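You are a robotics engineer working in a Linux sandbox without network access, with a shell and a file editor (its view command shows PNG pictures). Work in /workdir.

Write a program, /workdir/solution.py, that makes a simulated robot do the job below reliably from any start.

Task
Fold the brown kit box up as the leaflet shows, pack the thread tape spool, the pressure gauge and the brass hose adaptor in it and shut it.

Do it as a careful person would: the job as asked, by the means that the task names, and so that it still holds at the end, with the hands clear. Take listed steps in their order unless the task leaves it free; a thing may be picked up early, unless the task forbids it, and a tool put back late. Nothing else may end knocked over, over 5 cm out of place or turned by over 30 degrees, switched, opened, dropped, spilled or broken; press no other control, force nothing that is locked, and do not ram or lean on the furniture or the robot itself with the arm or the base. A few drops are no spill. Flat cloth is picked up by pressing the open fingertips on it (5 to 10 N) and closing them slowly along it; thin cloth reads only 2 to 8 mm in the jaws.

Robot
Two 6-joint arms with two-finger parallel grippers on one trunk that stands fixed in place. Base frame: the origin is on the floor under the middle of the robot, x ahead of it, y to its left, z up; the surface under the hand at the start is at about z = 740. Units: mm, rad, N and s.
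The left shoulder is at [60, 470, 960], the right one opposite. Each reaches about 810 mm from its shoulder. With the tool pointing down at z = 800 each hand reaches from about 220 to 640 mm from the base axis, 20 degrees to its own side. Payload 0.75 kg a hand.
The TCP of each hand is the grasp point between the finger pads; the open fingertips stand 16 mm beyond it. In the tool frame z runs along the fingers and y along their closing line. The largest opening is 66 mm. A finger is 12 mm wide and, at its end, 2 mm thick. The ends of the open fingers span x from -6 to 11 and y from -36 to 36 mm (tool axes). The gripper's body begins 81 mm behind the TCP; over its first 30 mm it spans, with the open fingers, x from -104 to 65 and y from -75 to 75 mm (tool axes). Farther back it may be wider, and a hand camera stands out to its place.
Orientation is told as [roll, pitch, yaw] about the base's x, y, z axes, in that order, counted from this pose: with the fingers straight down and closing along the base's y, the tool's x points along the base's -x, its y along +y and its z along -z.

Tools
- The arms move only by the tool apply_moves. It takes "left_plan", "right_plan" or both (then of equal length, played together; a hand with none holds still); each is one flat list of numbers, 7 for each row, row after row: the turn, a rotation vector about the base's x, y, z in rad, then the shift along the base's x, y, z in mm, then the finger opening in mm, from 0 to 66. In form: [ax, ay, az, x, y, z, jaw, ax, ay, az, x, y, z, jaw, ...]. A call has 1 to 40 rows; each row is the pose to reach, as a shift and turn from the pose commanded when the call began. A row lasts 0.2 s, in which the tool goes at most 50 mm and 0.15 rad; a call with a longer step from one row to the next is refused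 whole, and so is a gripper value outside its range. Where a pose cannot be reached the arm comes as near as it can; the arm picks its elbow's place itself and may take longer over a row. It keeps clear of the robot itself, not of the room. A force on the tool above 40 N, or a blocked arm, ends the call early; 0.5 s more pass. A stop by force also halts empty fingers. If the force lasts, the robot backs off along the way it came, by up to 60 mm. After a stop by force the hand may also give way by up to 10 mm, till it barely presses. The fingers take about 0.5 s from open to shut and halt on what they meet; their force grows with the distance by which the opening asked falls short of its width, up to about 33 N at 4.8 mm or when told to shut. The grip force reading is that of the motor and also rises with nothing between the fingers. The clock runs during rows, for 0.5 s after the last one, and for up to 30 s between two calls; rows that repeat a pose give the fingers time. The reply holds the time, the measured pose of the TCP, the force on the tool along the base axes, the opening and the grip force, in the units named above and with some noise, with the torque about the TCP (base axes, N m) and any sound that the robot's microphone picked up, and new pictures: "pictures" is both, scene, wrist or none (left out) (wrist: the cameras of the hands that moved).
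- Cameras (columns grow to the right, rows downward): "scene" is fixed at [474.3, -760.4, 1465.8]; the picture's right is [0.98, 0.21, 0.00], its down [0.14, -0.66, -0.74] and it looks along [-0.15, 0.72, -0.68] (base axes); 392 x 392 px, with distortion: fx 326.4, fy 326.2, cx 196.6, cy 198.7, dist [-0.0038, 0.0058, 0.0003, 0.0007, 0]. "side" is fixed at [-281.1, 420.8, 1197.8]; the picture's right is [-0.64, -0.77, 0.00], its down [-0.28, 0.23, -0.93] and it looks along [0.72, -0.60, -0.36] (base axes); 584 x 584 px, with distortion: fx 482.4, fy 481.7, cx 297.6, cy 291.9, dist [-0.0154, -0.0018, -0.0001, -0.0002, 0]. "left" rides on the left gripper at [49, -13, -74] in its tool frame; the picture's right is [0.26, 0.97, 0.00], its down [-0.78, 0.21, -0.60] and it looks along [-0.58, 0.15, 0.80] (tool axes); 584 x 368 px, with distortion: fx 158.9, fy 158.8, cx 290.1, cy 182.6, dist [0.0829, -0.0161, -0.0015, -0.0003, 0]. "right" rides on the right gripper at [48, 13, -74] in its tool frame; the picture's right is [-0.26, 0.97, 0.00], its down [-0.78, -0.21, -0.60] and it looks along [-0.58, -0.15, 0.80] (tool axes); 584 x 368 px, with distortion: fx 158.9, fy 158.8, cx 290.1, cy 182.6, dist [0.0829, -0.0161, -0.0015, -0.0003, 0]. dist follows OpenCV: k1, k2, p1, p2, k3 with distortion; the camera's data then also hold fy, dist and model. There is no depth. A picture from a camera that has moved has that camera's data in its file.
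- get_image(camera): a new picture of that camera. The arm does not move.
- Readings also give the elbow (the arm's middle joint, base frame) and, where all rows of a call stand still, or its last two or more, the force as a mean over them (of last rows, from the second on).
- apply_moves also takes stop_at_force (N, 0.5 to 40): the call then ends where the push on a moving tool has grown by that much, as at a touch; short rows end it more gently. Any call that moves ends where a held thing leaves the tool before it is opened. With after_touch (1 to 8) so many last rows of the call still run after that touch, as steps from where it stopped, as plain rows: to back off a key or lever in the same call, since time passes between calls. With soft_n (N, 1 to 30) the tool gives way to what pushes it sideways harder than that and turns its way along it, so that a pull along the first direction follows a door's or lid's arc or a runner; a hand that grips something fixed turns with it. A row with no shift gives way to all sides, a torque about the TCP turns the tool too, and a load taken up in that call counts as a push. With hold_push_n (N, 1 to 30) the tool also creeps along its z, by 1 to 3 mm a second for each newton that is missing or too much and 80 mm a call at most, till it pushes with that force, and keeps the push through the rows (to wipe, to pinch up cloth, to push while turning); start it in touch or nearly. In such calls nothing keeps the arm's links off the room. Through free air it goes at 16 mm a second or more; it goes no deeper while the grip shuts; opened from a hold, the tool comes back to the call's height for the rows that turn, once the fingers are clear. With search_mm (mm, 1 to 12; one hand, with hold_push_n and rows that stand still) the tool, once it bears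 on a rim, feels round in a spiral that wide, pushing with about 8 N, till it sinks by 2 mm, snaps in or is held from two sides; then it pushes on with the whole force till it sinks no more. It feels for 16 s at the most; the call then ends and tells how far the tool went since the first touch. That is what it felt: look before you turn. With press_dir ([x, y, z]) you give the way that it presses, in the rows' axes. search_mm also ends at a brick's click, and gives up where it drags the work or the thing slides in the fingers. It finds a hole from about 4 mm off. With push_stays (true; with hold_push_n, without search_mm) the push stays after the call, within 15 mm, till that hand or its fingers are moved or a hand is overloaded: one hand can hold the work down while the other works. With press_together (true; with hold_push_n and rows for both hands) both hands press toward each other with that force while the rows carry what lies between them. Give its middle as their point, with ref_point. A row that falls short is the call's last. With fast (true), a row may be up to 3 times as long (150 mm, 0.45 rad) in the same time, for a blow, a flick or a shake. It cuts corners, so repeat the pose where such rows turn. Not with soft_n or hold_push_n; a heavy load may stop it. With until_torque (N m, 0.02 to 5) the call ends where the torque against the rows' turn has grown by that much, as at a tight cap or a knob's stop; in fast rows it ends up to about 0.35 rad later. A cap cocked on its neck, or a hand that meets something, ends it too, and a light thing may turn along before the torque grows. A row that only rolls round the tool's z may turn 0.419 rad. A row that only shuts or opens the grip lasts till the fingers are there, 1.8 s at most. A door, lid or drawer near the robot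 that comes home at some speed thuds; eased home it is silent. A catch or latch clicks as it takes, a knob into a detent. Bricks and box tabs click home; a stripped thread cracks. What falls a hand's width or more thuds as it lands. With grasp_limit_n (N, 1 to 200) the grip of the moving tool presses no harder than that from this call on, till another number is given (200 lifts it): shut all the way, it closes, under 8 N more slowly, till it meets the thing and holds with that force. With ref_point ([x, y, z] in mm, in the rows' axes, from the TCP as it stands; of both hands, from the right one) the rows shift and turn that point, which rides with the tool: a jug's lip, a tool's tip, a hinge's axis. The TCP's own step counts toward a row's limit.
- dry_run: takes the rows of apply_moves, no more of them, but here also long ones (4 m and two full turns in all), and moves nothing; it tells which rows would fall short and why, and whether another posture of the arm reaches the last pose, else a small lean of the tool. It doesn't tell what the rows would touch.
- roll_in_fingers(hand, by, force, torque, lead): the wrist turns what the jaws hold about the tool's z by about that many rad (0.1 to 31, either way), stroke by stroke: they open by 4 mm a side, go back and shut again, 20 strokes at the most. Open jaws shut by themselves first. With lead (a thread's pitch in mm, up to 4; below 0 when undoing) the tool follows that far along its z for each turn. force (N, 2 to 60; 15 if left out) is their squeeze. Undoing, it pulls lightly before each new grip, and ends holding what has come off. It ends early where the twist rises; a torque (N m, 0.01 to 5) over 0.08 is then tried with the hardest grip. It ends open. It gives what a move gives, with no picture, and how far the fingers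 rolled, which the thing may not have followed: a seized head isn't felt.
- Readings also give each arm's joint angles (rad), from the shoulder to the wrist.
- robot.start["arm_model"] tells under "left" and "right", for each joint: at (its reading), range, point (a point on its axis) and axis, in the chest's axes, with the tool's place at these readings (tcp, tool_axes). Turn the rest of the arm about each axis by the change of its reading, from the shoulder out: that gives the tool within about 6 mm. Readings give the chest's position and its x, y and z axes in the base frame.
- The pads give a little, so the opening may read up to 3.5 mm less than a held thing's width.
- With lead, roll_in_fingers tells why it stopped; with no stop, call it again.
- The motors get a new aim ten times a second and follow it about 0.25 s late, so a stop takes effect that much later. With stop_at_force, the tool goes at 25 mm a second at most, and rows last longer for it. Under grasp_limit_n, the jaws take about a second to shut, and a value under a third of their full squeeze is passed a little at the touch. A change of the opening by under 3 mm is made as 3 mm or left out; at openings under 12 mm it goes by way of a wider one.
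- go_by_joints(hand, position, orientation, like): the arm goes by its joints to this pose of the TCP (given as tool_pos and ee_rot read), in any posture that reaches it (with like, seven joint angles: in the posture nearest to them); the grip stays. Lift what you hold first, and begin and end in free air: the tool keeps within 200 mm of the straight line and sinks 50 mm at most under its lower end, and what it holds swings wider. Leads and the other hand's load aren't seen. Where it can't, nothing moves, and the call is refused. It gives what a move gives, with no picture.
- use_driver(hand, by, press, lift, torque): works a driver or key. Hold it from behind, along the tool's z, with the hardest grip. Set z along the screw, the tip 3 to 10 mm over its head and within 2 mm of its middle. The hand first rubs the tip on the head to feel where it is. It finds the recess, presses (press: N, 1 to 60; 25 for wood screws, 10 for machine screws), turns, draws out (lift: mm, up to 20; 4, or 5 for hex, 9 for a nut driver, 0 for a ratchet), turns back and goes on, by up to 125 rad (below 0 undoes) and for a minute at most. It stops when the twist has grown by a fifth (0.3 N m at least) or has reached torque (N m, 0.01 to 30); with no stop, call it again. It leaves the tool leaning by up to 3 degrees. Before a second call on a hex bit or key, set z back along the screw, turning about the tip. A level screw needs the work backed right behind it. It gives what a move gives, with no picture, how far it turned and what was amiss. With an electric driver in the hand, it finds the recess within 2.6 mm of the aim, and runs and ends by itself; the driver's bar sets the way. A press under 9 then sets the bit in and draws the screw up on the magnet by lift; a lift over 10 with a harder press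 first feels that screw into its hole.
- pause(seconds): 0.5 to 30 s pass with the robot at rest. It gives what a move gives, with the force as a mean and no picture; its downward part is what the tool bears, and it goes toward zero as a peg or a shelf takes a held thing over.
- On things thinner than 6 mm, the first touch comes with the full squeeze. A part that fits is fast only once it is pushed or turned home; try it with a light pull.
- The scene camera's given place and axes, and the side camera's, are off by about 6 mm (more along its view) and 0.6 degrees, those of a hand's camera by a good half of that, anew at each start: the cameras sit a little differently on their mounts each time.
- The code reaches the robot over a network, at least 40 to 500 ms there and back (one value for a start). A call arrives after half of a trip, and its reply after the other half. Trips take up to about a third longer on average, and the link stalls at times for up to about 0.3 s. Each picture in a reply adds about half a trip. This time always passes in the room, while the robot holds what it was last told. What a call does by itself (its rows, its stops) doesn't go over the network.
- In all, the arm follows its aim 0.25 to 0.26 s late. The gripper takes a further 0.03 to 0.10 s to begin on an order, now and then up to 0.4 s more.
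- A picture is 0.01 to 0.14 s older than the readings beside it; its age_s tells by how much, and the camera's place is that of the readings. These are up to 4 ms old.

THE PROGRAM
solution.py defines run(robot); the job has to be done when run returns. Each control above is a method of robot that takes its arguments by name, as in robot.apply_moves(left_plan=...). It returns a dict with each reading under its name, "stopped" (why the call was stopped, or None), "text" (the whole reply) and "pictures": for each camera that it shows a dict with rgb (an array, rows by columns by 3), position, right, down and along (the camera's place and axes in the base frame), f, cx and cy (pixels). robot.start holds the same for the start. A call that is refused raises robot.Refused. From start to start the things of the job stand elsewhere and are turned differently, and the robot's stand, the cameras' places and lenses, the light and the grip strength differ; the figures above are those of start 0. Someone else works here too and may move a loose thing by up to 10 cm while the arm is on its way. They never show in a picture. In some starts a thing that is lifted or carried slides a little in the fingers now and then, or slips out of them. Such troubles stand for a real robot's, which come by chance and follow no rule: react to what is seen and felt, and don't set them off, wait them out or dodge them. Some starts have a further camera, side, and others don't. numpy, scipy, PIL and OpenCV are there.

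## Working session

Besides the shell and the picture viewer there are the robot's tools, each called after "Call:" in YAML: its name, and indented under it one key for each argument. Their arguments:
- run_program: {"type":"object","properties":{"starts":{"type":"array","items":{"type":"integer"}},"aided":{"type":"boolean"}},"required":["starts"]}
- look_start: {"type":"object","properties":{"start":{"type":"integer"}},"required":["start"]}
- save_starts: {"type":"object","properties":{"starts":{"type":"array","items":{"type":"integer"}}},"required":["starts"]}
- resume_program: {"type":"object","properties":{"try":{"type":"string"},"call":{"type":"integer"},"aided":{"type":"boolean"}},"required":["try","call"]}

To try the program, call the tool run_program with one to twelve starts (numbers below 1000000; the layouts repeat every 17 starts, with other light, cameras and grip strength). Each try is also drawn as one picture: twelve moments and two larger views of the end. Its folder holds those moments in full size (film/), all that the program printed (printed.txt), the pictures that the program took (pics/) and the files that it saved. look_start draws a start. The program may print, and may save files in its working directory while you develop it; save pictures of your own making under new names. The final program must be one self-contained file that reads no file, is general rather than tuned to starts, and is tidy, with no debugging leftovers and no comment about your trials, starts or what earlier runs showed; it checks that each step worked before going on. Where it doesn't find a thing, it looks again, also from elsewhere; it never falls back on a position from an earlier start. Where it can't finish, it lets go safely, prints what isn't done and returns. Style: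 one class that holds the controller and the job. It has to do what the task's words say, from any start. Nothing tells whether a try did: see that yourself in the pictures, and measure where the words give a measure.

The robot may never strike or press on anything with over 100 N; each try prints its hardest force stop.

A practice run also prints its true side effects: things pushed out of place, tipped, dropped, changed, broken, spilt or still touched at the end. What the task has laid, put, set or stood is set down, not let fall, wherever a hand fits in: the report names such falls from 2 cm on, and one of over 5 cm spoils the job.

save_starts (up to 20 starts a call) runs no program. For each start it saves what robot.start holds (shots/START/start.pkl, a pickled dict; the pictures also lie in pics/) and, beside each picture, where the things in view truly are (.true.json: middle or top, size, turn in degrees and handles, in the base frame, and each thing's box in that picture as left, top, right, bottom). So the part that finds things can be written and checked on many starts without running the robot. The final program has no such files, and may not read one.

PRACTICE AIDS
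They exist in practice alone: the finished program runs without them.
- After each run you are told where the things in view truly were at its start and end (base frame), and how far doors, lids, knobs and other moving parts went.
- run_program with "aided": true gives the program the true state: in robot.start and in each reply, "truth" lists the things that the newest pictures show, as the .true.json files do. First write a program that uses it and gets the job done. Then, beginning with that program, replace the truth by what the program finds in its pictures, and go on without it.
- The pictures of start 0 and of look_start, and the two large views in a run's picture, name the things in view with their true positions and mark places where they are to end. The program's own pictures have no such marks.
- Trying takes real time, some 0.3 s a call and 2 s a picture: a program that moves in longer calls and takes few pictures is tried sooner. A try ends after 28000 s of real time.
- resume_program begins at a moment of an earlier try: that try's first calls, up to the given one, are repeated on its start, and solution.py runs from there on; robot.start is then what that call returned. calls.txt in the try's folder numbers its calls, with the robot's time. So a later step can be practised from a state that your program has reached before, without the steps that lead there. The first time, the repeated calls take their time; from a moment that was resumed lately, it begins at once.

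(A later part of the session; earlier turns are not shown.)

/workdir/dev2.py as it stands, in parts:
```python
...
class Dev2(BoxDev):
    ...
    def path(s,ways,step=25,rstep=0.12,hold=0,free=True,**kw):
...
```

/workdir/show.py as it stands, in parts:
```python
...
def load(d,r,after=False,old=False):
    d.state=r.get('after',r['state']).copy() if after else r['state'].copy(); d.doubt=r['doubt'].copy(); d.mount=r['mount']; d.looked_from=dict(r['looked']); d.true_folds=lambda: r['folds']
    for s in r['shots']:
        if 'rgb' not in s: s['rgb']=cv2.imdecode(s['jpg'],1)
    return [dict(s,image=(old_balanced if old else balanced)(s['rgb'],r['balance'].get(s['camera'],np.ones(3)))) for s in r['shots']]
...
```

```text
truly, parts that move: brown kit box right back ear turns from 90 (shut) to 0 (open) degrees: 0 at the start, -59.8 to 147.2 on the way, 89.5 at the end; brown kit box right side turns from 90 (shut) to 0 (open) degrees: -0 at the start, -0 to 155.1 on the way, 90.2 at the end; brown kit box back wall turns from 90 (shut) to 0 (open) degrees: -0 at the start, -4.8 to 90.5 on the way, 87.7 at the end; brown kit box right lid wing turns from 90 (shut) to 0 (open) degrees: 0 at the start, 0 to 158.8 on the way, 93.7 at the end; brown kit box lid turns from 90 (shut) to 0 (open) degrees: -0 at the start, -0.3 to 95.4 on the way, 95.3 at the end; brown kit box right front ear turns from 90 (shut) to 0 (open) degrees: -0 at the start, -59.8 to 149.4 on the way, 89.6 at the end; brown kit box lid flap turns from 90 (shut) to 0 (open) degrees: 0 at the start, 0 to 112.6 on the way, 84.3 at the end; brown kit box left back ear turns from 90 (shut) to 0 (open) degrees: 0 at the start, -69.1 to 148.3 on the way, 89.5 at the end
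The box is folded, packed and shut.

start 59: the program ran to its end; ended at 1272 s after 443 calls; force stops 0; side effects: none; picture: runs/074_start59/film.png
truly, at the start (base frame, mm): brown kit box middle [356.0, 42.0, 741.0], turned 26.0 degrees; thread tape spool middle [441.0, -362.0, 749.0], turned -32.0 degrees; brown kit box inside top [355.0, 44.0, 743.0], turned 26.0 degrees; pressure gauge middle [316.0, -227.0, 750.0], turned 33.0 degrees; brass hose adaptor middle [482.0, -215.0, 751.0], turned 161.0 degrees; brown kit box left side middle [260.0, -5.0, 741.0], turned to -0.0 degrees (shut 90.0, open 0.0); brown kit box left back ear middle [219.0, 77.0, 741.0], turned to 0.0 degrees (shut 90.0, open 0.0); brown kit box back wall middle [315.0, 125.0, 741.0], turned to -0.0 degrees (shut 90.0, open 0.0); brown kit box left front ear middle [301.0, -88.0, 741.0], turned to -0.0 degrees (shut 90.0, open 0.0); brown kit box front wall middle [397.0, -41.0, 741.0], turned to -0.0 degrees (shut 90.0, open 0.0); brown kit box left lid wing middle [189.0, 163.0, 741.0], turned to 0.0 degrees (shut 90.0, open 0.0); brown kit box lid middle [277.0, 203.0, 741.0], turned to -0.0 degrees (shut 90.0, open 0.0); brown kit box wall top middle [409.0, -67.0, 741.0], turned to -0.0 degrees (shut 90.0, open 0.0); brown kit box right side middle [452.0, 89.0, 741.0], turned to -0.0 degrees (shut 90.0, open 0.0); brown kit box right back ear middle [411.0, 172.0, 741.0], turned to 0.0 degrees (shut 90.0, open 0.0); brown kit box inner wall middle [422.0, -92.0, 741.0], turned to -0.0 degrees (shut 90.0, open 0.0)
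truly, at the end (base frame, mm): brown kit box middle [410.0, -77.0, 741.0], turned -6.0 degrees; thread tape spool middle [369.0, -75.0, 752.0], turned 111.0 degrees; brown kit box inside top [410.0, -75.0, 743.0], turned -6.0 degrees; pressure gauge middle [446.0, -93.0, 753.0], turned -97.0 degrees; brass hose adaptor middle [421.0, -47.0, 754.0], turned -68.0 degrees; brown kit box wall top middle [403.0, -140.0, 793.0], turned to 80.8 degrees (shut 90.0, open 0.0); brown kit box front wall middle [403.0, -143.0, 767.0], turned to 89.5 degrees (shut 90.0, open 0.0); brown kit box inner wall middle [404.0, -136.0, 768.0], turned to 98.3 degrees (shut 90.0, open 0.0); brown kit box lid flap middle [404.0, -132.0, 765.0], turned to 84.5 degrees (shut 90.0, open 0.0); brown kit box lid middle [411.0, -70.0, 789.0], turned to 95.2 degrees (shut 90.0, open 0.0); brown kit box left side middle [329.0, -68.0, 767.0], turned to 90.4 degrees (shut 90.0, open 0.0); brown kit box left lid wing middle [335.0, -63.0, 770.0], turned to 93.4 degrees (shut 90.0, open 0.0); brown kit box right side middle [491.0, -86.0, 767.0], turned to 90.3 degrees (shut 90.0, open 0.0); brown kit box left back ear middle [365.0, -8.0, 767.0], turned to 89.5 degrees (shut 90.0, open 0.0); brown kit box back wall middle [418.0, -10.0, 767.0], turned to 87.7 degrees (shut 90.0, open 0.0); brown kit box right back ear middle [470.0, -20.0, 767.0], turned to 89.5 degrees (shut 90.0, open 0.0)
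truly, parts that move: brown kit box left side turns from 90 (shut) to 0 (open) degrees: -0 at the start, -0 to 156.8 on the way, 90.4 at the end; brown kit box left back ear turns from 90 (shut) to 0 (open) degrees: 0 at the start, -65.4 to 146.9 on the way, 89.5 at the end; brown kit box back wall turns from 90 (shut) to 0 (open) degrees: -0 at the start, -7.9 to 90.5 on the way, 87.7 at the end; brown kit box left front ear turns from 90 (shut) to 0 (open) degrees: -0 at the start, -61 to 150.6 on the way, 89.7 at the end; brown kit box front wall turns from 90 (shut) to 0 (open) degrees: -0 at the start, -3.6 to 90.5 on the way, 89.5 at the end; brown kit box left lid wing turns from 90 (shut) to 0 (open) degrees: 0 at the start, 0 to 158.2 on the way, 93.4 at the end; brown kit box lid turns from 90 (shut) to 0 (open) degrees: -0 at the start, -0.3 to 95.2 on the way, 95.2 at the end; brown kit box wall top turns from 90 (shut) to 0 (open) degrees: -0 at the start, -0.7 to 97.8 on the way, 80.8 at the end
While trying to lock the front wall: a move ended early (stopped in row 1 (right hand): the held thing left the tool; the commanded pose is now the measured one).
The box is folded, packed and shut.

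start 60: the program ran to its end; ended at 986 s after 342 calls; force stops 0; side effects: none; picture: runs/074_start60/film.png
truly, at the start (base frame, mm): brown kit box middle [432.0, 16.0, 741.0], turned -5.0 degrees; thread tape spool middle [454.0, -380.0, 749.0], turned 156.0 degrees; brown kit box inside top [432.0, 17.0, 743.0], turned -5.0 degrees; pressure gauge middle [481.0, -247.0, 750.0], turned -133.0 degrees; brass hose adaptor middle [342.0, -387.0, 751.0], turned -171.0 degrees; brown kit box left side middle [325.0, 26.0, 741.0], turned to -0.0 degrees (shut 90.0, open 0.0); brown kit box left front ear middle [317.0, -66.0, 741.0], turned to -0.0 degrees (shut 90.0, open 0.0); brown kit box left back ear middle [334.0, 117.0, 741.0], turned to 0.0 degrees (shut 90.0, open 0.0); brown kit box front wall middle [423.0, -76.0, 741.0], turned to -0.0 degrees (shut 90.0, open 0.0); brown kit box wall top middle [421.0, -105.0, 741.0], turned to -0.0 degrees (shut 90.0, open 0.0); brown kit box inner wall middle [418.0, -133.0, 741.0], turned to -0.0 degrees (shut 90.0, open 0.0); brown kit box back wall middle [441.0, 108.0, 741.0], turned to -0.0 degrees (shut 90.0, open 0.0); brown kit box left lid wing middle [354.0, 206.0, 741.0], turned to 0.0 degrees (shut 90.0, open 0.0); brown kit box right side middle [539.0, 6.0, 741.0], turned to -0.0 degrees (shut 90.0, open 0.0); brown kit box right front ear middle [530.0, -86.0, 741.0], turned to -0.0 degrees (shut 90.0, open 0.0); brown kit box lid middle [449.0, 194.0, 741.0], turned to -0.0 degrees (shut 90.0, open 0.0)
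truly, at the end (base frame, mm): brown kit box middle [406.0, -52.0, 741.0], turned -3.0 degrees; pressure gauge middle [436.0, -62.0, 753.0], turned -98.0 degrees; brass hose adaptor middle [414.0, -16.0, 754.0], turned -114.0 degrees; brown kit box wall top middle [402.0, -115.0, 793.0], turned to 81.2 degrees (shut 90.0, open 0.0); brown kit box front wall middle [402.0, -119.0, 767.0], turned to 89.5 degrees (shut 90.0, open 0.0); brown kit box lid flap middle [403.0, -107.0, 765.0], turned to 84.5 degrees (shut 90.0, open 0.0); brown kit box left side middle [325.0, -47.0, 767.0], turned to 91.5 degrees (shut 90.0, open 0.0); brown kit box lid middle [406.0, -45.0, 789.0], turned to 95.2 degrees (shut 90.0, open 0.0); brown kit box left lid wing middle [330.0, -43.0, 770.0], turned to 93.4 degrees (shut 90.0, open 0.0); brown kit box right lid wing middle [481.0, -51.0, 770.0], turned to 96.3 degrees (shut 90.0, open 0.0); brown kit box right side middle [487.0, -57.0, 767.0], turned to 90.0 degrees (shut 90.0, open 0.0); brown kit box back wall middle [410.0, 15.0, 767.0], turned to 87.7 degrees (shut 90.0, open 0.0); brown kit box right back ear middle [462.0, 8.0, 767.0], turned to 89.5 degrees (shut 90.0, open 0.0)
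truly, parts that move: brown kit box left side turns from 90 (shut) to 0 (open) degrees: -0 at the start, -0 to 159.4 on the way, 91.5 at the end; brown kit box left front ear turns from 90 (shut) to 0 (open) degrees: -0 at the start, -73.7 to 147.8 on the way, 89.6 at the end; brown kit box left back ear turns from 90 (shut) to 0 (open) degrees: 0 at the start, -73.6 to 150 on the way, 89.5 at the end; brown kit box front wall turns from 90 (shut) to 0 (open) degrees: -0 at the start, -5.4 to 90.5 on the way, 89.5 at the end; brown kit box wall top turns from 90 (shut) to 0 (open) degrees: -0 at the start, -0.3 to 98.4 on the way, 81.2 at the end; brown kit box inner wall turns from 90 (shut) to 0 (open) degrees: -0 at the start, -0.2 to 108.9 on the way, 97.9 at the end; brown kit box back wall turns from 90 (shut) to 0 (open) degrees: -0 at the start, -4.3 to 90.5 on the way, 87.7 at the end; brown kit box left lid wing turns from 90 (shut) to 0 (open) degrees: 0 at the start, 0 to 158.2 on the way, 93.4 at the end
The box is folded, packed and shut.

start 61: the program ran to its end; ended at 1367 s after 467 calls; force stops 0; side effects: none; picture: runs/074_start61/film.png
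truly, at the start (base frame, mm): brown kit box middle [372.0, 196.0, 741.0], turned 26.0 degrees; thread tape spool middle [608.0, 70.0, 749.0], turned 41.0 degrees; brown kit box inside top [371.0, 198.0, 743.0], turned 26.0 degrees; pressure gauge middle [392.0, -10.0, 750.0], turned 151.0 degrees; brass hose adaptor middle [536.0, -27.0, 751.0], turned -169.0 degrees; brown kit box back wall middle [332.0, 279.0, 741.0], turned to -0.0 degrees (shut 90.0, open 0.0); brown kit box left back ear middle [236.0, 233.0, 741.0], turned to 0.0 degrees (shut 90.0, open 0.0); brown kit box lid middle [294.0, 358.0, 741.0], turned to -0.0 degrees (shut 90.0, open 0.0); brown kit box left front ear middle [316.0, 66.0, 741.0], turned to -0.0 degrees (shut 90.0, open 0.0); brown kit box right back ear middle [429.0, 325.0, 741.0], turned to 0.0 degrees (shut 90.0, open 0.0); brown kit box left side middle [275.0, 150.0, 741.0], turned to -0.0 degrees (shut 90.0, open 0.0); brown kit box left lid wing middle [207.0, 319.0, 741.0], turned to 0.0 degrees (shut 90.0, open 0.0); brown kit box right side middle [469.0, 243.0, 741.0], turned to -0.0 degrees (shut 90.0, open 0.0); brown kit box right lid wing middle [380.0, 402.0, 741.0], turned to 0.0 degrees (shut 90.0, open 0.0); brown kit box front wall middle [412.0, 113.0, 741.0], turned to -0.0 degrees (shut 90.0, open 0.0); brown kit box lid flap middle [259.0, 432.0, 741.0], turned to 0.0 degrees (shut 90.0, open 0.0)
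truly, at the end (base frame, mm): brown kit box middle [477.0, 115.0, 741.0], turned 180.0 degrees; thread tape spool middle [509.0, 120.0, 752.0], turned 108.0 degrees; brown kit box inside top [477.0, 113.0, 743.0], turned 180.0 degrees; pressure gauge middle [444.0, 127.0, 753.0], turned 95.0 degrees; brass hose adaptor middle [467.0, 92.0, 754.0], turned -178.0 degrees; brown kit box wall top middle [477.0, 178.0, 793.0], turned to 82.2 degrees (shut 90.0, open 0.0); brown kit box front wall middle [477.0, 182.0, 767.0], turned to 89.5 degrees (shut 90.0, open 0.0); brown kit box inner wall middle [477.0, 175.0, 768.0], turned to 96.9 degrees (shut 90.0, open 0.0); brown kit box lid flap middle [477.0, 170.0, 765.0], turned to 84.5 degrees (shut 90.0, open 0.0); brown kit box right side middle [395.0, 115.0, 767.0], turned to 89.9 degrees (shut 90.0, open 0.0); brown kit box right lid wing middle [402.0, 110.0, 770.0], turned to 95.9 degrees (shut 90.0, open 0.0); brown kit box lid middle [477.0, 108.0, 789.0], turned to 95.2 degrees (shut 90.0, open 0.0); leaflet middle [634.0, 460.0, 873.0], turned -56.0 degrees; brown kit box right back ear middle [424.0, 52.0, 767.0], turned to 89.5 degrees (shut 90.0, open 0.0); brown kit box left lid wing middle [552.0, 109.0, 770.0], turned to 96.3 degrees (shut 90.0, open 0.0); brown kit box left side middle [559.0, 114.0, 767.0], turned to 89.8 degrees (shut 90.0, open 0.0)
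truly, parts that move: brown kit box back wall turns from 90 (shut) to 0 (open) degrees: -0 at the start, -1.4 to 90.5 on the way, 87.7 at the end; brown kit box left back ear turns from 90 (shut) to 0 (open) degrees: 0 at the start, -49.2 to 147.6 on the way, 89.5 at the end; brown kit box lid turns from 90 (shut) to 0 (open) degrees: -0 at the start, -0.2 to 95.3 on the way, 95.2 at the end; brown kit box left front ear turns from 90 (shut) to 0 (open) degrees: -0 at the start, -49.3 to 149.3 on the way, 89.6 at the end; brown kit box right back ear turns from 90 (shut) to 0 (open) degrees: 0 at the start, -70.9 to 147.5 on the way, 89.5 at the end; brown kit box left side turns from 90 (shut) to 0 (open) degrees: -0 at the start, -0 to 152 on the way, 89.8 at the end; brown kit box left lid wing turns from 90 (shut) to 0 (open) degrees: 0 at the start, 0 to 162.6 on the way, 96.3 at the end; brown kit box right side turns from 90 (shut) to 0 (open) degrees: -0 at the start, -0 to 158.5 on the way, 89.9 at the end
While trying to pack the adaptor: the adaptor does not stay in view.
The box is folded, packed and shut.

start 62: the program ran to its end; ended at 1391 s after 448 calls; force stops 0; side effects: none; picture: runs/074_start62/film.png
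truly, at the start (base frame, mm): brown kit box middle [394.0, 116.0, 741.0], turned 95.0 degrees; thread tape spool middle [644.0, 130.0, 749.0], turned -143.0 degrees; brown kit box inside top [392.0, 115.0, 743.0], turned 95.0 degrees; pressure gauge middle [606.0, -85.0, 750.0], turned -92.0 degrees; brass hose adaptor middle [435.0, -68.0, 751.0], turned -165.0 degrees; brown kit box right side middle [385.0, 222.0, 741.0], turned to -0.0 degrees (shut 90.0, open 0.0); brown kit box back wall middle [302.0, 108.0, 741.0], turned to -0.0 degrees (shut 90.0, open 0.0); brown kit box right back ear middle [294.0, 215.0, 741.0], turned to 0.0 degrees (shut 90.0, open 0.0); brown kit box front wall middle [486.0, 123.0, 741.0], turned to -0.0 degrees (shut 90.0, open 0.0); brown kit box right front ear middle [477.0, 230.0, 741.0], turned to -0.0 degrees (shut 90.0, open 0.0); brown kit box wall top middle [514.0, 125.0, 741.0], turned to -0.0 degrees (shut 90.0, open 0.0); brown kit box left side middle [402.0, 9.0, 741.0], turned to -0.0 degrees (shut 90.0, open 0.0); brown kit box inner wall middle [543.0, 127.0, 741.0], turned to -0.0 degrees (shut 90.0, open 0.0); brown kit box lid middle [215.0, 101.0, 741.0], turned to -0.0 degrees (shut 90.0, open 0.0); brown kit box right lid wing middle [204.0, 197.0, 741.0], turned to 0.0 degrees (shut 90.0, open 0.0); brown kit box left back ear middle [311.0, 2.0, 741.0], turned to 0.0 degrees (shut 90.0, open 0.0)
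truly, at the end (base frame, mm): brown kit box middle [427.0, -56.0, 741.0], turned -8.0 degrees; leaflet middle [580.0, 425.0, 873.0], turned -46.0 degrees; brown kit box wall top middle [418.0, -119.0, 793.0], turned to 81.2 degrees (shut 90.0, open 0.0); brown kit box front wall middle [417.0, -122.0, 767.0], turned to 89.5 degrees (shut 90.0, open 0.0); brown kit box inner wall middle [418.0, -115.0, 768.0], turned to 97.9 degrees (shut 90.0, open 0.0); brown kit box lid flap middle [419.0, -110.0, 766.0], turned to 85.1 degrees (shut 90.0, open 0.0); brown kit box lid middle [428.0, -49.0, 790.0], turned to 94.6 degrees (shut 90.0, open 0.0); brown kit box left side middle [346.0, -44.0, 767.0], turned to 89.7 degrees (shut 90.0, open 0.0); brown kit box left lid wing middle [353.0, -40.0, 771.0], turned to 96.4 degrees (shut 90.0, open 0.0); brown kit box right lid wing middle [501.0, -62.0, 771.0], turned to 98.2 degrees (shut 90.0, open 0.0); brown kit box right side middle [507.0, -68.0, 767.0], turned to 90.9 degrees (shut 90.0, open 0.0); brown kit box left back ear middle [384.0, 15.0, 767.0], turned to 89.5 degrees (shut 90.0, open 0.0); brown kit box back wall middle [437.0, 11.0, 767.0], turned to 87.7 degrees (shut 90.0, open 0.0); brown kit box right back ear middle [488.0, -1.0, 767.0], turned to 89.5 degrees (shut 90.0, open 0.0)
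truly, parts that move: brown kit box right side turns from 90 (shut) to 0 (open) degrees: -0 at the start, -0 to 158.8 on the way, 90.9 at the end; brown kit box back wall turns from 90 (shut) to 0 (open) degrees: -0 at the start, -2.2 to 90.5 on the way, 87.7 at the end; brown kit box right back ear turns from 90 (shut) to 0 (open) degrees: 0 at the start, -71.8 to 146.8 on the way, 89.5 at the end; brown kit box front wall turns from 90 (shut) to 0 (open) degrees: -0 at the start, -4.3 to 90.5 on the way, 89.5 at the end; brown kit box right front ear turns from 90 (shut) to 0 (open) degrees: -0 at the start, -71.8 to 147.8 on the way, 89.6 at the end; brown kit box wall top turns from 90 (shut) to 0 (open) degrees: -0 at the start, -0.3 to 98.4 on the way, 81.2 at the end; brown kit box left side turns from 90 (shut) to 0 (open) degrees: -0 at the start, -0 to 154 on the way, 89.7 at the end; brown kit box inner wall turns from 90 (shut) to 0 (open) degrees: -0 at the start, -0.1 to 107.1 on the way, 97.9 at the end
While trying to pack the gauge: the gauge is out of reach.
While trying to pack the gauge: the right arm cannot reach a pose.
While trying to pack the gauge: the right arm cannot reach a pose.
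While trying to pack the gauge: the right arm cannot reach a pose.
While trying to pack the gauge: the right arm cannot reach a pose.
While trying to pack the gauge: the right arm cannot reach a pose.
While trying to pack the gauge: the right arm cannot reach a pose.
While trying to pack the gauge: the right arm cannot reach a pose.
The box is folded, packed and shut.

start 63: the program ran to its end; ended at 1245 s after 386 calls; force stops 0; side effects: none; picture: runs/074_start63/film.png
truly, at the start (base frame, mm): brown kit box middle [463.0, 96.0, 741.0], turned -24.0 degrees; thread tape spool middle [490.0, -212.0, 749.0], turned 39.0 degrees; brown kit box inside top [463.0, 97.0, 743.0], turned -24.0 degrees; pressure gauge middle [590.0, -233.0, 750.0], turned -97.0 degrees; brass hose adaptor middle [391.0, -206.0, 751.0], turned 48.0 degrees; brown kit box left front ear middle [327.0, 55.0, 741.0], turned to -0.0 degrees (shut 90.0, open 0.0); brown kit box left side middle [365.0, 139.0, 741.0], turned to -0.0 degrees (shut 90.0, open 0.0); brown kit box front wall middle [425.0, 11.0, 741.0], turned to -0.0 degrees (shut 90.0, open 0.0); brown kit box wall top middle [413.0, -15.0, 741.0], turned to -0.0 degrees (shut 90.0, open 0.0); brown kit box left back ear middle [402.0, 223.0, 741.0], turned to 0.0 degrees (shut 90.0, open 0.0); brown kit box inner wall middle [402.0, -41.0, 741.0], turned to -0.0 degrees (shut 90.0, open 0.0); brown kit box back wall middle [500.0, 180.0, 741.0], turned to -0.0 degrees (shut 90.0, open 0.0); brown kit box right front ear middle [523.0, -32.0, 741.0], turned to -0.0 degrees (shut 90.0, open 0.0); brown kit box right side middle [561.0, 52.0, 741.0], turned to -0.0 degrees (shut 90.0, open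 0.0); brown kit box left lid wing middle [449.0, 301.0, 741.0], turned to 0.0 degrees (shut 90.0, open 0.0); brown kit box lid middle [535.0, 259.0, 741.0], turned to -0.0 degrees (shut 90.0, open 0.0)
truly, at the end (base frame, mm): brown kit box middle [421.0, -43.0, 741.0], turned 1.0 degrees; pressure gauge middle [452.0, -55.0, 753.0], turned -90.0 degrees; brass hose adaptor middle [428.0, -24.0, 754.0], turned -63.0 degrees; brown kit box wall top middle [422.0, -107.0, 793.0], turned to 82.8 degrees (shut 90.0, open 0.0); brown kit box front wall middle [422.0, -110.0, 767.0], turned to 89.5 degrees (shut 90.0, open 0.0); brown kit box inner wall middle [422.0, -103.0, 768.0], turned to 96.4 degrees (shut 90.0, open 0.0); brown kit box lid flap middle [422.0, -98.0, 766.0], turned to 84.9 degrees (shut 90.0, open 0.0); brown kit box left side middle [340.0, -44.0, 767.0], turned to 91.4 degrees (shut 90.0, open 0.0); brown kit box left lid wing middle [346.0, -39.0, 771.0], turned to 96.9 degrees (shut 90.0, open 0.0); brown kit box lid middle [421.0, -36.0, 790.0], turned to 94.8 degrees (shut 90.0, open 0.0); brown kit box left back ear middle [368.0, 20.0, 766.0], turned to 89.5 degrees (shut 90.0, open 0.0); brown kit box back wall middle [420.0, 25.0, 767.0], turned to 87.7 degrees (shut 90.0, open 0.0); brown kit box right lid wing middle [495.0, -37.0, 771.0], turned to 97.9 degrees (shut 90.0, open 0.0); brown kit box right side middle [502.0, -42.0, 767.0], turned to 90.8 degrees (shut 90.0, open 0.0); brown kit box right back ear middle [473.0, 21.0, 767.0], turned to 89.5 degrees (shut 90.0, open 0.0)
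truly, parts that move: brown kit box left front ear turns from 90 (shut) to 0 (open) degrees: -0 at the start, -75.1 to 145.9 on the way, 89.6 at the end; brown kit box left side turns from 90 (shut) to 0 (open) degrees: -0 at the start, -0 to 159.8 on the way, 91.4 at the end; brown kit box front wall turns from 90 (shut) to 0 (open) degrees: -0 at the start, -2.3 to 90.5 on the way, 89.5 at the end; brown kit box wall top turns from 90 (shut) to 0 (open) degrees: -0 at the start, -0.1 to 98.5 on the way, 82.8 at the end; brown kit box left back ear turns from 90 (shut) to 0 (open) degrees: 0 at the start, -75.1 to 148.3 on the way, 89.5 at the end; brown kit box inner wall turns from 90 (shut) to 0 (open) degrees: -0 at the start, -0.3 to 110.5 on the way, 96.4 at the end; brown kit box back wall turns from 90 (shut) to 0 (open) degrees: -0 at the start, -6.7 to 90.5 on the way, 87.7 at the end; brown kit box right front ear turns from 90 (shut) to 0 (open) degrees: -0 at the start, -63.5 to 147.6 on the way, 89.6 at the end
The box is folded, packed and shut.

start 64: the program ran to its end; ended at 1392 s after 470 calls; force stops 0; side effects: none; picture: runs/074_start64/film.png
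truly, at the start (base frame, mm): brown kit box middle [392.0, 307.0, 741.0], turned 40.0 degrees; thread tape spool middle [576.0, -120.0, 749.0], turned 58.0 degrees; brown kit box inside top [391.0, 309.0, 743.0], turned 40.0 degrees; pressure gauge middle [588.0, 58.0, 750.0], turned -18.0 degrees; brass hose adaptor middle [287.0, -8.0, 751.0], turned -53.0 degrees; brown kit box right side middle [475.0, 376.0, 741.0], turned to -0.0 degrees (shut 90.0, open 0.0); brown kit box right back ear middle [416.0, 446.0, 741.0], turned to 0.0 degrees (shut 90.0, open 0.0); brown kit box left front ear middle [369.0, 168.0, 741.0], turned to -0.0 degrees (shut 90.0, open 0.0); brown kit box back wall middle [333.0, 379.0, 741.0], turned to -0.0 degrees (shut 90.0, open 0.0); brown kit box right front ear middle [534.0, 304.0, 741.0], turned to -0.0 degrees (shut 90.0, open 0.0); leaflet middle [652.0, 449.0, 873.0], turned -47.0 degrees; brown kit box front wall middle [451.0, 236.0, 741.0], turned to -0.0 degrees (shut 90.0, open 0.0); brown kit box wall top middle [469.0, 214.0, 741.0], turned to -0.0 degrees (shut 90.0, open 0.0); brown kit box right lid wing middle [350.0, 509.0, 741.0], turned to 0.0 degrees (shut 90.0, open 0.0); brown kit box lid middle [278.0, 446.0, 741.0], turned to -0.0 degrees (shut 90.0, open 0.0); brown kit box left side middle [310.0, 239.0, 741.0], turned to -0.0 degrees (shut 90.0, open 0.0)
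truly, at the end (base frame, mm): brown kit box middle [449.0, -42.0, 741.0], turned -7.0 degrees; thread tape spool middle [411.0, -43.0, 752.0], turned 138.0 degrees; brown kit box inside top [449.0, -40.0, 743.0], turned -7.0 degrees; pressure gauge middle [481.0, -58.0, 753.0], turned -97.0 degrees; brass hose adaptor middle [459.0, -5.0, 754.0], turned -11.0 degrees; brown kit box wall top middle [441.0, -105.0, 793.0], turned to 82.8 degrees (shut 90.0, open 0.0); brown kit box front wall middle [440.0, -108.0, 767.0], turned to 89.5 degrees (shut 90.0, open 0.0); brown kit box inner wall middle [441.0, -101.0, 768.0], turned to 96.3 degrees (shut 90.0, open 0.0); brown kit box lid flap middle [442.0, -97.0, 765.0], turned to 84.4 degrees (shut 90.0, open 0.0); leaflet middle [652.0, 449.0, 873.0], turned -47.0 degrees; brown kit box left back ear middle [405.0, 27.0, 766.0], turned to 89.5 degrees (shut 90.0, open 0.0); brown kit box left side middle [369.0, -32.0, 767.0], turned to 91.0 degrees (shut 90.0, open 0.0); brown kit box left lid wing middle [374.0, -27.0, 770.0], turned to 93.2 degrees (shut 90.0, open 0.0); brown kit box lid middle [450.0, -35.0, 789.0], turned to 95.3 degrees (shut 90.0, open 0.0); brown kit box back wall middle [458.0, 25.0, 767.0], turned to 87.7 degrees (shut 90.0, open 0.0); brown kit box right side middle [530.0, -53.0, 767.0], turned to 89.8 degrees (shut 90.0, open 0.0)
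truly, parts that move: brown kit box right side turns from 90 (shut) to 0 (open) degrees: -0 at the start, -0 to 157.5 on the way, 89.8 at the end; brown kit box right back ear turns from 90 (shut) to 0 (open) degrees: 0 at the start, -67.5 to 146.7 on the way, 89.5 at the end; brown kit box left front ear turns from 90 (shut) to 0 (open) degrees: -0 at the start, -65.3 to 150.3 on the way, 89.6 at the end; brown kit box back wall turns from 90 (shut) to 0 (open) degrees: -0 at the start, -3.6 to 90.5 on the way, 87.7 at the end; brown kit box right front ear turns from 90 (shut) to 0 (open) degrees: -0 at the start, -67.6 to 147.8 on the way, 89.6 at the end; brown kit box front wall turns from 90 (shut) to 0 (open) degrees: -0 at the start, -4.7 to 90.5 on the way, 89.5 at the end; brown kit box wall top turns from 90 (shut) to 0 (open) degrees: -0 at the start, -0.6 to 98.3 on the way, 82.8 at the end; brown kit box right lid wing turns from 90 (shut) to 0 (open) degrees: 0 at the start, 0 to 162.7 on the way, 95.9 at the end
The box is folded, packed and shut.

start 65: the program ran to its end; ended at 1191 s after 399 calls; force stops 0; side effects: none; picture: runs/074_start65/film.png
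truly, at the start (base frame, mm): brown kit box middle [471.0, 42.0, 741.0], turned 23.0 degrees; thread tape spool middle [488.0, -285.0, 749.0], turned 95.0 degrees; brown kit box inside top [470.0, 43.0, 743.0], turned 23.0 degrees; pressure gauge middle [323.0, -226.0, 750.0], turned 61.0 degrees; brass hose adaptor middle [413.0, -236.0, 751.0], turned -122.0 degrees; brown kit box left back ear middle [336.0, 83.0, 741.0], turned to 0.0 degrees (shut 90.0, open 0.0); brown kit box left side middle [372.0, -1.0, 741.0], turned to -0.0 degrees (shut 90.0, open 0.0); brown kit box left lid wing middle [310.0, 171.0, 741.0], turned to 0.0 degrees (shut 90.0, open 0.0); brown kit box back wall middle [434.0, 127.0, 741.0], turned to -0.0 degrees (shut 90.0, open 0.0); brown kit box left front ear middle [409.0, -86.0, 741.0], turned to -0.0 degrees (shut 90.0, open 0.0); brown kit box lid middle [399.0, 206.0, 741.0], turned to -0.0 degrees (shut 90.0, open 0.0); brown kit box front wall middle [507.0, -43.0, 741.0], turned to -0.0 degrees (shut 90.0, open 0.0); brown kit box lid flap middle [366.0, 282.0, 741.0], turned to 0.0 degrees (shut 90.0, open 0.0); brown kit box wall top middle [519.0, -69.0, 741.0], turned to -0.0 degrees (shut 90.0, open 0.0); brown kit box inner wall middle [530.0, -95.0, 741.0], turned to -0.0 degrees (shut 90.0, open 0.0); brown kit box right back ear middle [532.0, 169.0, 741.0], turned to 0.0 degrees (shut 90.0, open 0.0)
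truly, at the end (base frame, mm): brown kit box middle [392.0, -38.0, 741.0], turned 4.0 degrees; thread tape spool middle [352.0, -45.0, 752.0], turned 171.0 degrees; brown kit box inside top [392.0, -36.0, 743.0], turned 4.0 degrees; pressure gauge middle [425.0, -48.0, 753.0], turned -85.0 degrees; brass hose adaptor middle [399.0, -16.0, 754.0], turned 123.0 degrees; brown kit box wall top middle [397.0, -101.0, 793.0], turned to 81.4 degrees (shut 90.0, open 0.0); brown kit box front wall middle [397.0, -105.0, 767.0], turned to 89.5 degrees (shut 90.0, open 0.0); brown kit box inner wall middle [396.0, -98.0, 768.0], turned to 97.7 degrees (shut 90.0, open 0.0); brown kit box lid flap middle [396.0, -93.0, 766.0], turned to 85.0 degrees (shut 90.0, open 0.0); brown kit box left side middle [311.0, -44.0, 767.0], turned to 90.9 degrees (shut 90.0, open 0.0); brown kit box left lid wing middle [317.0, -38.0, 771.0], turned to 96.1 degrees (shut 90.0, open 0.0); brown kit box lid middle [392.0, -31.0, 790.0], turned to 94.8 degrees (shut 90.0, open 0.0); brown kit box back wall middle [387.0, 29.0, 767.0], turned to 87.7 degrees (shut 90.0, open 0.0); brown kit box left back ear middle [335.0, 22.0, 767.0], turned to 89.5 degrees (shut 90.0, open 0.0); brown kit box right back ear middle [440.0, 29.0, 767.0], turned to 89.5 degrees (shut 90.0, open 0.0); brown kit box right lid wing middle [467.0, -28.0, 771.0], turned to 95.7 degrees (shut 90.0, open 0.0)
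truly, parts that move: brown kit box left back ear turns from 90 (shut) to 0 (open) degrees: 0 at the start, -67.2 to 148.5 on the way, 89.5 at the end; brown kit box left side turns from 90 (shut) to 0 (open) degrees: -0 at the start, -0 to 157.4 on the way, 90.9 at the end; brown kit box left lid wing turns from 90 (shut) to 0 (open) degrees: 0 at the start, 0 to 162.1 on the way, 96.1 at the end; brown kit box back wall turns from 90 (shut) to 0 (open) degrees: -0 at the start, -2.8 to 90.5 on the way, 87.7 at the end; brown kit box left front ear turns from 90 (shut) to 0 (open) degrees: -0 at the start, -67.2 to 147.8 on the way, 89.6 at the end; brown kit box lid turns from 90 (shut) to 0 (open) degrees: -0 at the start, -0.4 to 95 on the way, 94.8 at the end; brown kit box front wall turns from 90 (shut) to 0 (open) degrees: -0 at the start, -2.8 to 90.5 on the way, 89.5 at the end; brown kit box lid flap turns from 90 (shut) to 0 (open) degrees: 0 at the start, 0 to 118.1 on the way, 85 at the end
The box is folded, packed and shut.

start 66: the program ran to its end; ended at 1095 s after 352 calls; force stops 0; side effects: none; picture: runs/074_start66/film.png
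truly, at the start (base frame, mm): brown kit box middle [427.0, -18.0, 741.0], turned 40.0 degrees; thread tape spool middle [587.0, -231.0, 749.0], turned -88.0 degrees; brown kit box inside top [426.0, -16.0, 743.0], turned 40.0 degrees; pressure gauge middle [256.0, -244.0, 750.0], turned 160.0 degrees; brass hose adaptor middle [465.0, -306.0, 751.0], turned 10.0 degrees; brown kit box back wall middle [368.0, 53.0, 741.0], turned to -0.0 degrees (shut 90.0, open 0.0); brown kit box lid middle [313.0, 120.0, 741.0], turned to -0.0 degrees (shut 90.0, open 0.0); brown kit box left back ear middle [286.0, -16.0, 741.0], turned to 0.0 degrees (shut 90.0, open 0.0); brown kit box left lid wing middle [237.0, 61.0, 741.0], turned to 0.0 degrees (shut 90.0, open 0.0); brown kit box right back ear middle [451.0, 121.0, 741.0], turned to 0.0 degrees (shut 90.0, open 0.0); brown kit box right lid wing middle [385.0, 184.0, 741.0], turned to 0.0 degrees (shut 90.0, open 0.0); brown kit box left front ear middle [404.0, -157.0, 741.0], turned to -0.0 degrees (shut 90.0, open 0.0); brown kit box left side middle [345.0, -86.0, 741.0], turned to -0.0 degrees (shut 90.0, open 0.0); brown kit box lid flap middle [260.0, 184.0, 741.0], turned to 0.0 degrees (shut 90.0, open 0.0); brown kit box right side middle [510.0, 51.0, 741.0], turned to -0.0 degrees (shut 90.0, open 0.0); brown kit box inner wall middle [523.0, -133.0, 741.0], turned to -0.0 degrees (shut 90.0, open 0.0)
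truly, at the end (base frame, mm): brown kit box middle [396.0, -64.0, 741.0], turned -3.0 degrees; thread tape spool middle [358.0, -66.0, 752.0], turned -78.0 degrees; brass hose adaptor middle [407.0, -27.0, 754.0], turned 61.0 degrees; brown kit box wall top middle [392.0, -127.0, 793.0], turned to 82.1 degrees (shut 90.0, open 0.0); brown kit box front wall middle [392.0, -130.0, 767.0], turned to 89.5 degrees (shut 90.0, open 0.0); brown kit box inner wall middle [392.0, -123.0, 768.0], turned to 97.1 degrees (shut 90.0, open 0.0); brown kit box lid flap middle [393.0, -119.0, 766.0], turned to 84.9 degrees (shut 90.0, open 0.0); brown kit box lid middle [396.0, -57.0, 790.0], turned to 94.8 degrees (shut 90.0, open 0.0); brown kit box left side middle [315.0, -59.0, 767.0], turned to 90.7 degrees (shut 90.0, open 0.0); brown kit box left lid wing middle [321.0, -54.0, 771.0], turned to 96.0 degrees (shut 90.0, open 0.0); brown kit box right lid wing middle [472.0, -63.0, 771.0], turned to 93.4 degrees (shut 90.0, open 0.0); brown kit box left back ear middle [347.0, 3.0, 767.0], turned to 89.5 degrees (shut 90.0, open 0.0); brown kit box back wall middle [400.0, 4.0, 767.0], turned to 87.7 degrees (shut 90.0, open 0.0); brown kit box right back ear middle [452.0, -3.0, 767.0], turned to 89.5 degrees (shut 90.0, open 0.0)
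truly, parts that move: brown kit box back wall turns from 90 (shut) to 0 (open) degrees: -0 at the start, -3.6 to 90.5 on the way, 87.7 at the end; brown kit box lid turns from 90 (shut) to 0 (open) degrees: -0 at the start, -0.4 to 94.8 on the way, 94.8 at the end; brown kit box left back ear turns from 90 (shut) to 0 (open) degrees: 0 at the start, -62.4 to 147 on the way, 89.5 at the end; brown kit box left lid wing turns from 90 (shut) to 0 (open) degrees: 0 at the start, 0 to 162.4 on the way, 96 at the end; brown kit box right back ear turns from 90 (shut) to 0 (open) degrees: 0 at the start, -68.4 to 147.4 on the way, 89.5 at the end; brown kit box right lid wing turns from 90 (shut) to 0 (open) degrees: 0 at the start, 0 to 158.2 on the way, 93.4 at the end; brown kit box left front ear turns from 90 (shut) to 0 (open) degrees: -0 at the start, -62.5 to 147.4 on the way, 89.6 at the end; brown kit box left side turns from 90 (shut) to 0 (open) degrees: -0 at the start, -0 to 155.9 on the way, 90.7 at the end
The box is folded, packed and shut.
```

```bash
cd /workdir; cmp solution.py sol_074.py; ls runs/074_start62 runs/074_start62/film; ls runs/074_start62/pics | tail -40; tail -5 runs/074_start62/calls.txt | cut -c1-300
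```

```text
runs/074_start62:
calls.txt
film
film.png
pics
printed.txt
solution.py

runs/074_start62/film:
00_0s.png
01_66s.png
02_122s.png
03_181s.png
04_295s.png
05_452s.png
06_639s.png
07_766s.png
08_924s.png
09_1056s.png
10_1231s.png
11_1391s.png
445_side.json
445_side.png
446_right.json
446_right.png
447_right.json
447_right.png
451_right.json
451_right.png
455_right.json
455_right.png
456_right.json
456_right.png
457_right.json
457_right.png
458_right.json
458_right.png
462_right.json
462_right.png
466_right.json
466_right.png
467_right.json
467_right.png
468_right.json
468_right.png
472_right.json
472_right.png
473_right.json
473_right.png
476_left.json
476_left.png
477_scene.json
477_scene.png
478_side.json
478_side.png
482_right.json
482_right.png
493_left.json
493_left.png
494_right.json
494_right.png
444 1377.4 s apply_moves
445 1381.8 s apply_moves
446 1383.5 s apply_moves
447 1387.5 s apply_moves
448 1391.3 s apply_moves
```

View /workdir/runs/074_start62/film.png

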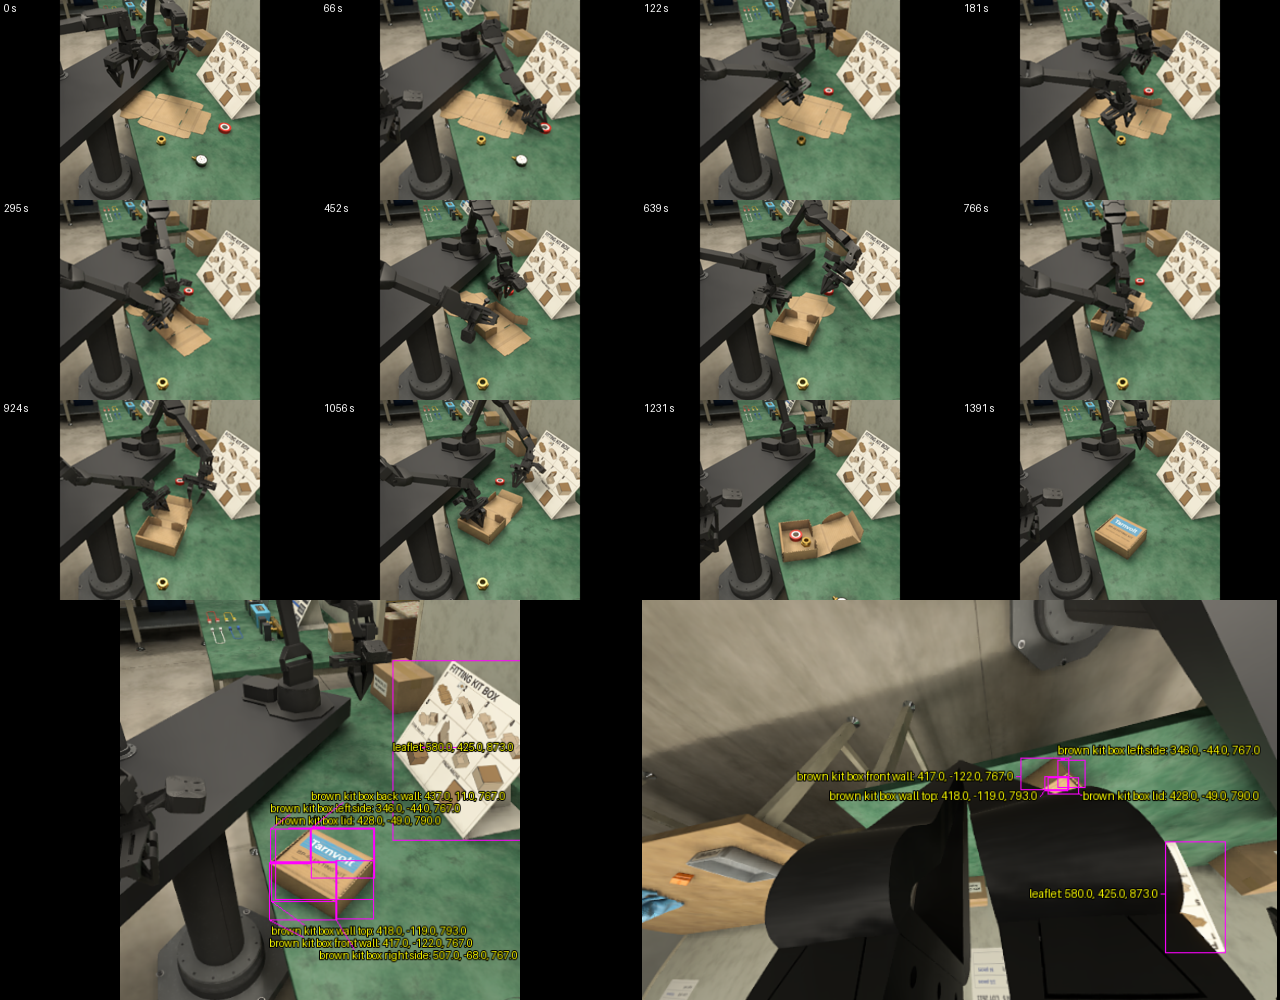

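```bash
cd /workdir && cat > inside.py <<'E'
import sys,glob,json,cv2,numpy as np,os
import core
run=sys.argv[1]; tiles=[]
for d in sorted(glob.glob(f'runs/{run}_start*'),key=lambda d:int(d.split('start')[1])):
    pics=sorted([p for p in glob.glob(d+'/pics/*.png') if 'left' in p or 'right' in p],key=lambda p:int(os.path.basename(p).split('_')[0]))
    best=None
    for p in pics[-12:][::-1]:
        im=cv2.imread(p)[...,::-1]; c=im[:260,170:420].astype(np.float32)
        r,g,b=np.moveaxis(c,-1,0); red=((r>1.7*g)&(r>1.7*b)&(r>90)).sum()
        al=json.load(open(p[:-3]+'json')); 
        if best is None or red>best[0]*1.5: best=(red,p)
    im=cv2.imread(best[1])[:270,130:460].copy()
    cv2.putText(im,d.split('start')[1]+' '+os.path.basename(best[1])[:-4]+' of '+os.path.basename(pics[-1])[:3],(4,14),0,.5,(0,255,255),1); tiles.append(im)
while len(tiles)%4: tiles.append(tiles[0]*0)
cv2.imwrite('v/a.png',np.vstack([np.hstack(tiles[i:i+4]) for i in range(0,len(tiles),4)]))
E
python3 inside.py 074
```

```text
(no output)
```

View /workdir/v/a.png

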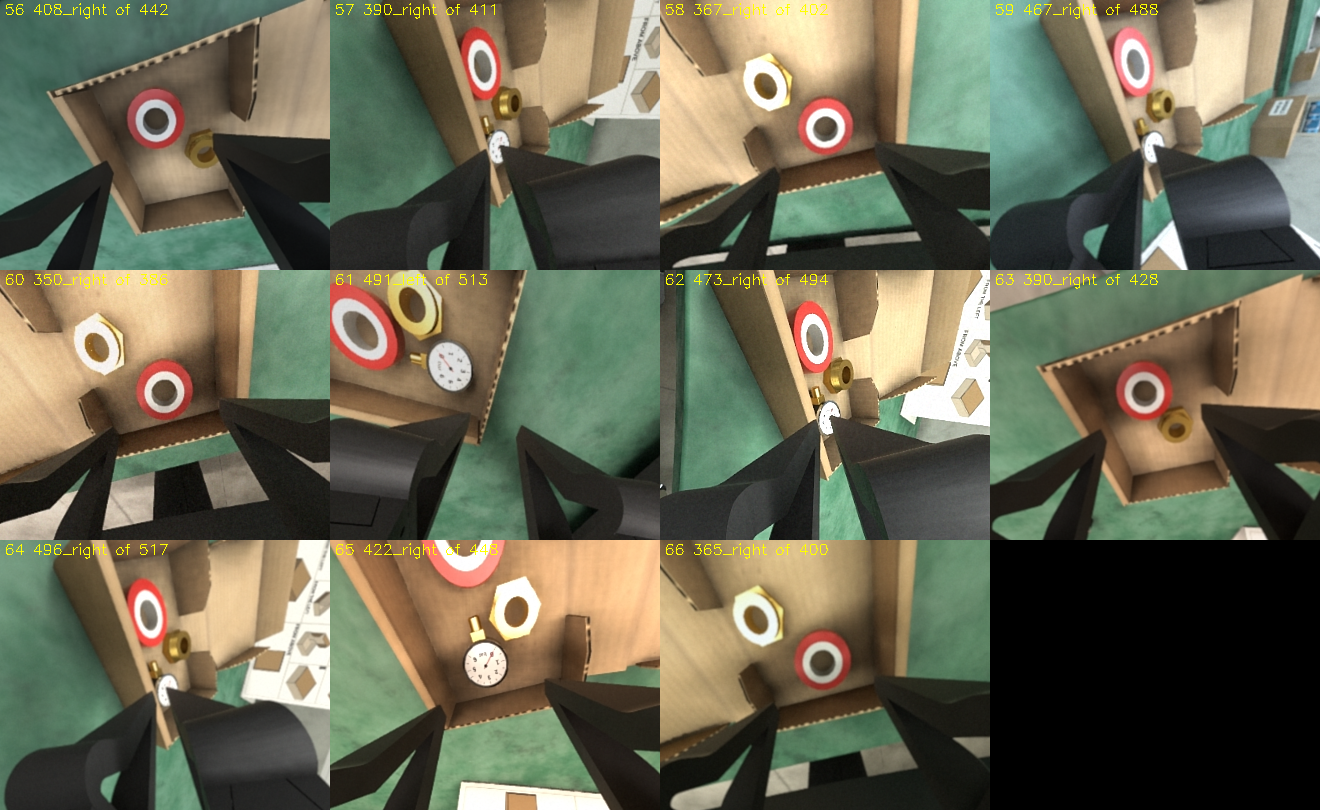

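```bash
cd /workdir && cat > inside.py <<'E'
import sys,glob,json,cv2,numpy as np,os
run=sys.argv[1]; tiles=[]; only=[int(a) for a in sys.argv[2:]]
for d in sorted(glob.glob(f'runs/{run}_start*'),key=lambda d:int(d.split('start')[1])):
    if only and int(d.split('start')[1]) not in only: continue
    pics=sorted([p for p in glob.glob(d+'/pics/*.png') if 'left' in p or 'right' in p],key=lambda p:int(os.path.basename(p).split('_')[0]))
    p=pics[-6]
    im=cv2.imread(p)[:270,130:460].copy()
    cv2.putText(im,d.split('start')[1]+' '+os.path.basename(p)[:-4]+' of '+os.path.basename(pics[-1])[:3],(4,14),0,.5,(0,255,255),1); tiles.append(im)
while len(tiles)%4: tiles.append(tiles[0]*0)
cv2.imwrite('v/a.png',np.vstack([np.hstack(tiles[i:i+4]) for i in range(0,len(tiles),4)]))
E
python3 inside.py 074
```

```text
(no output)
```

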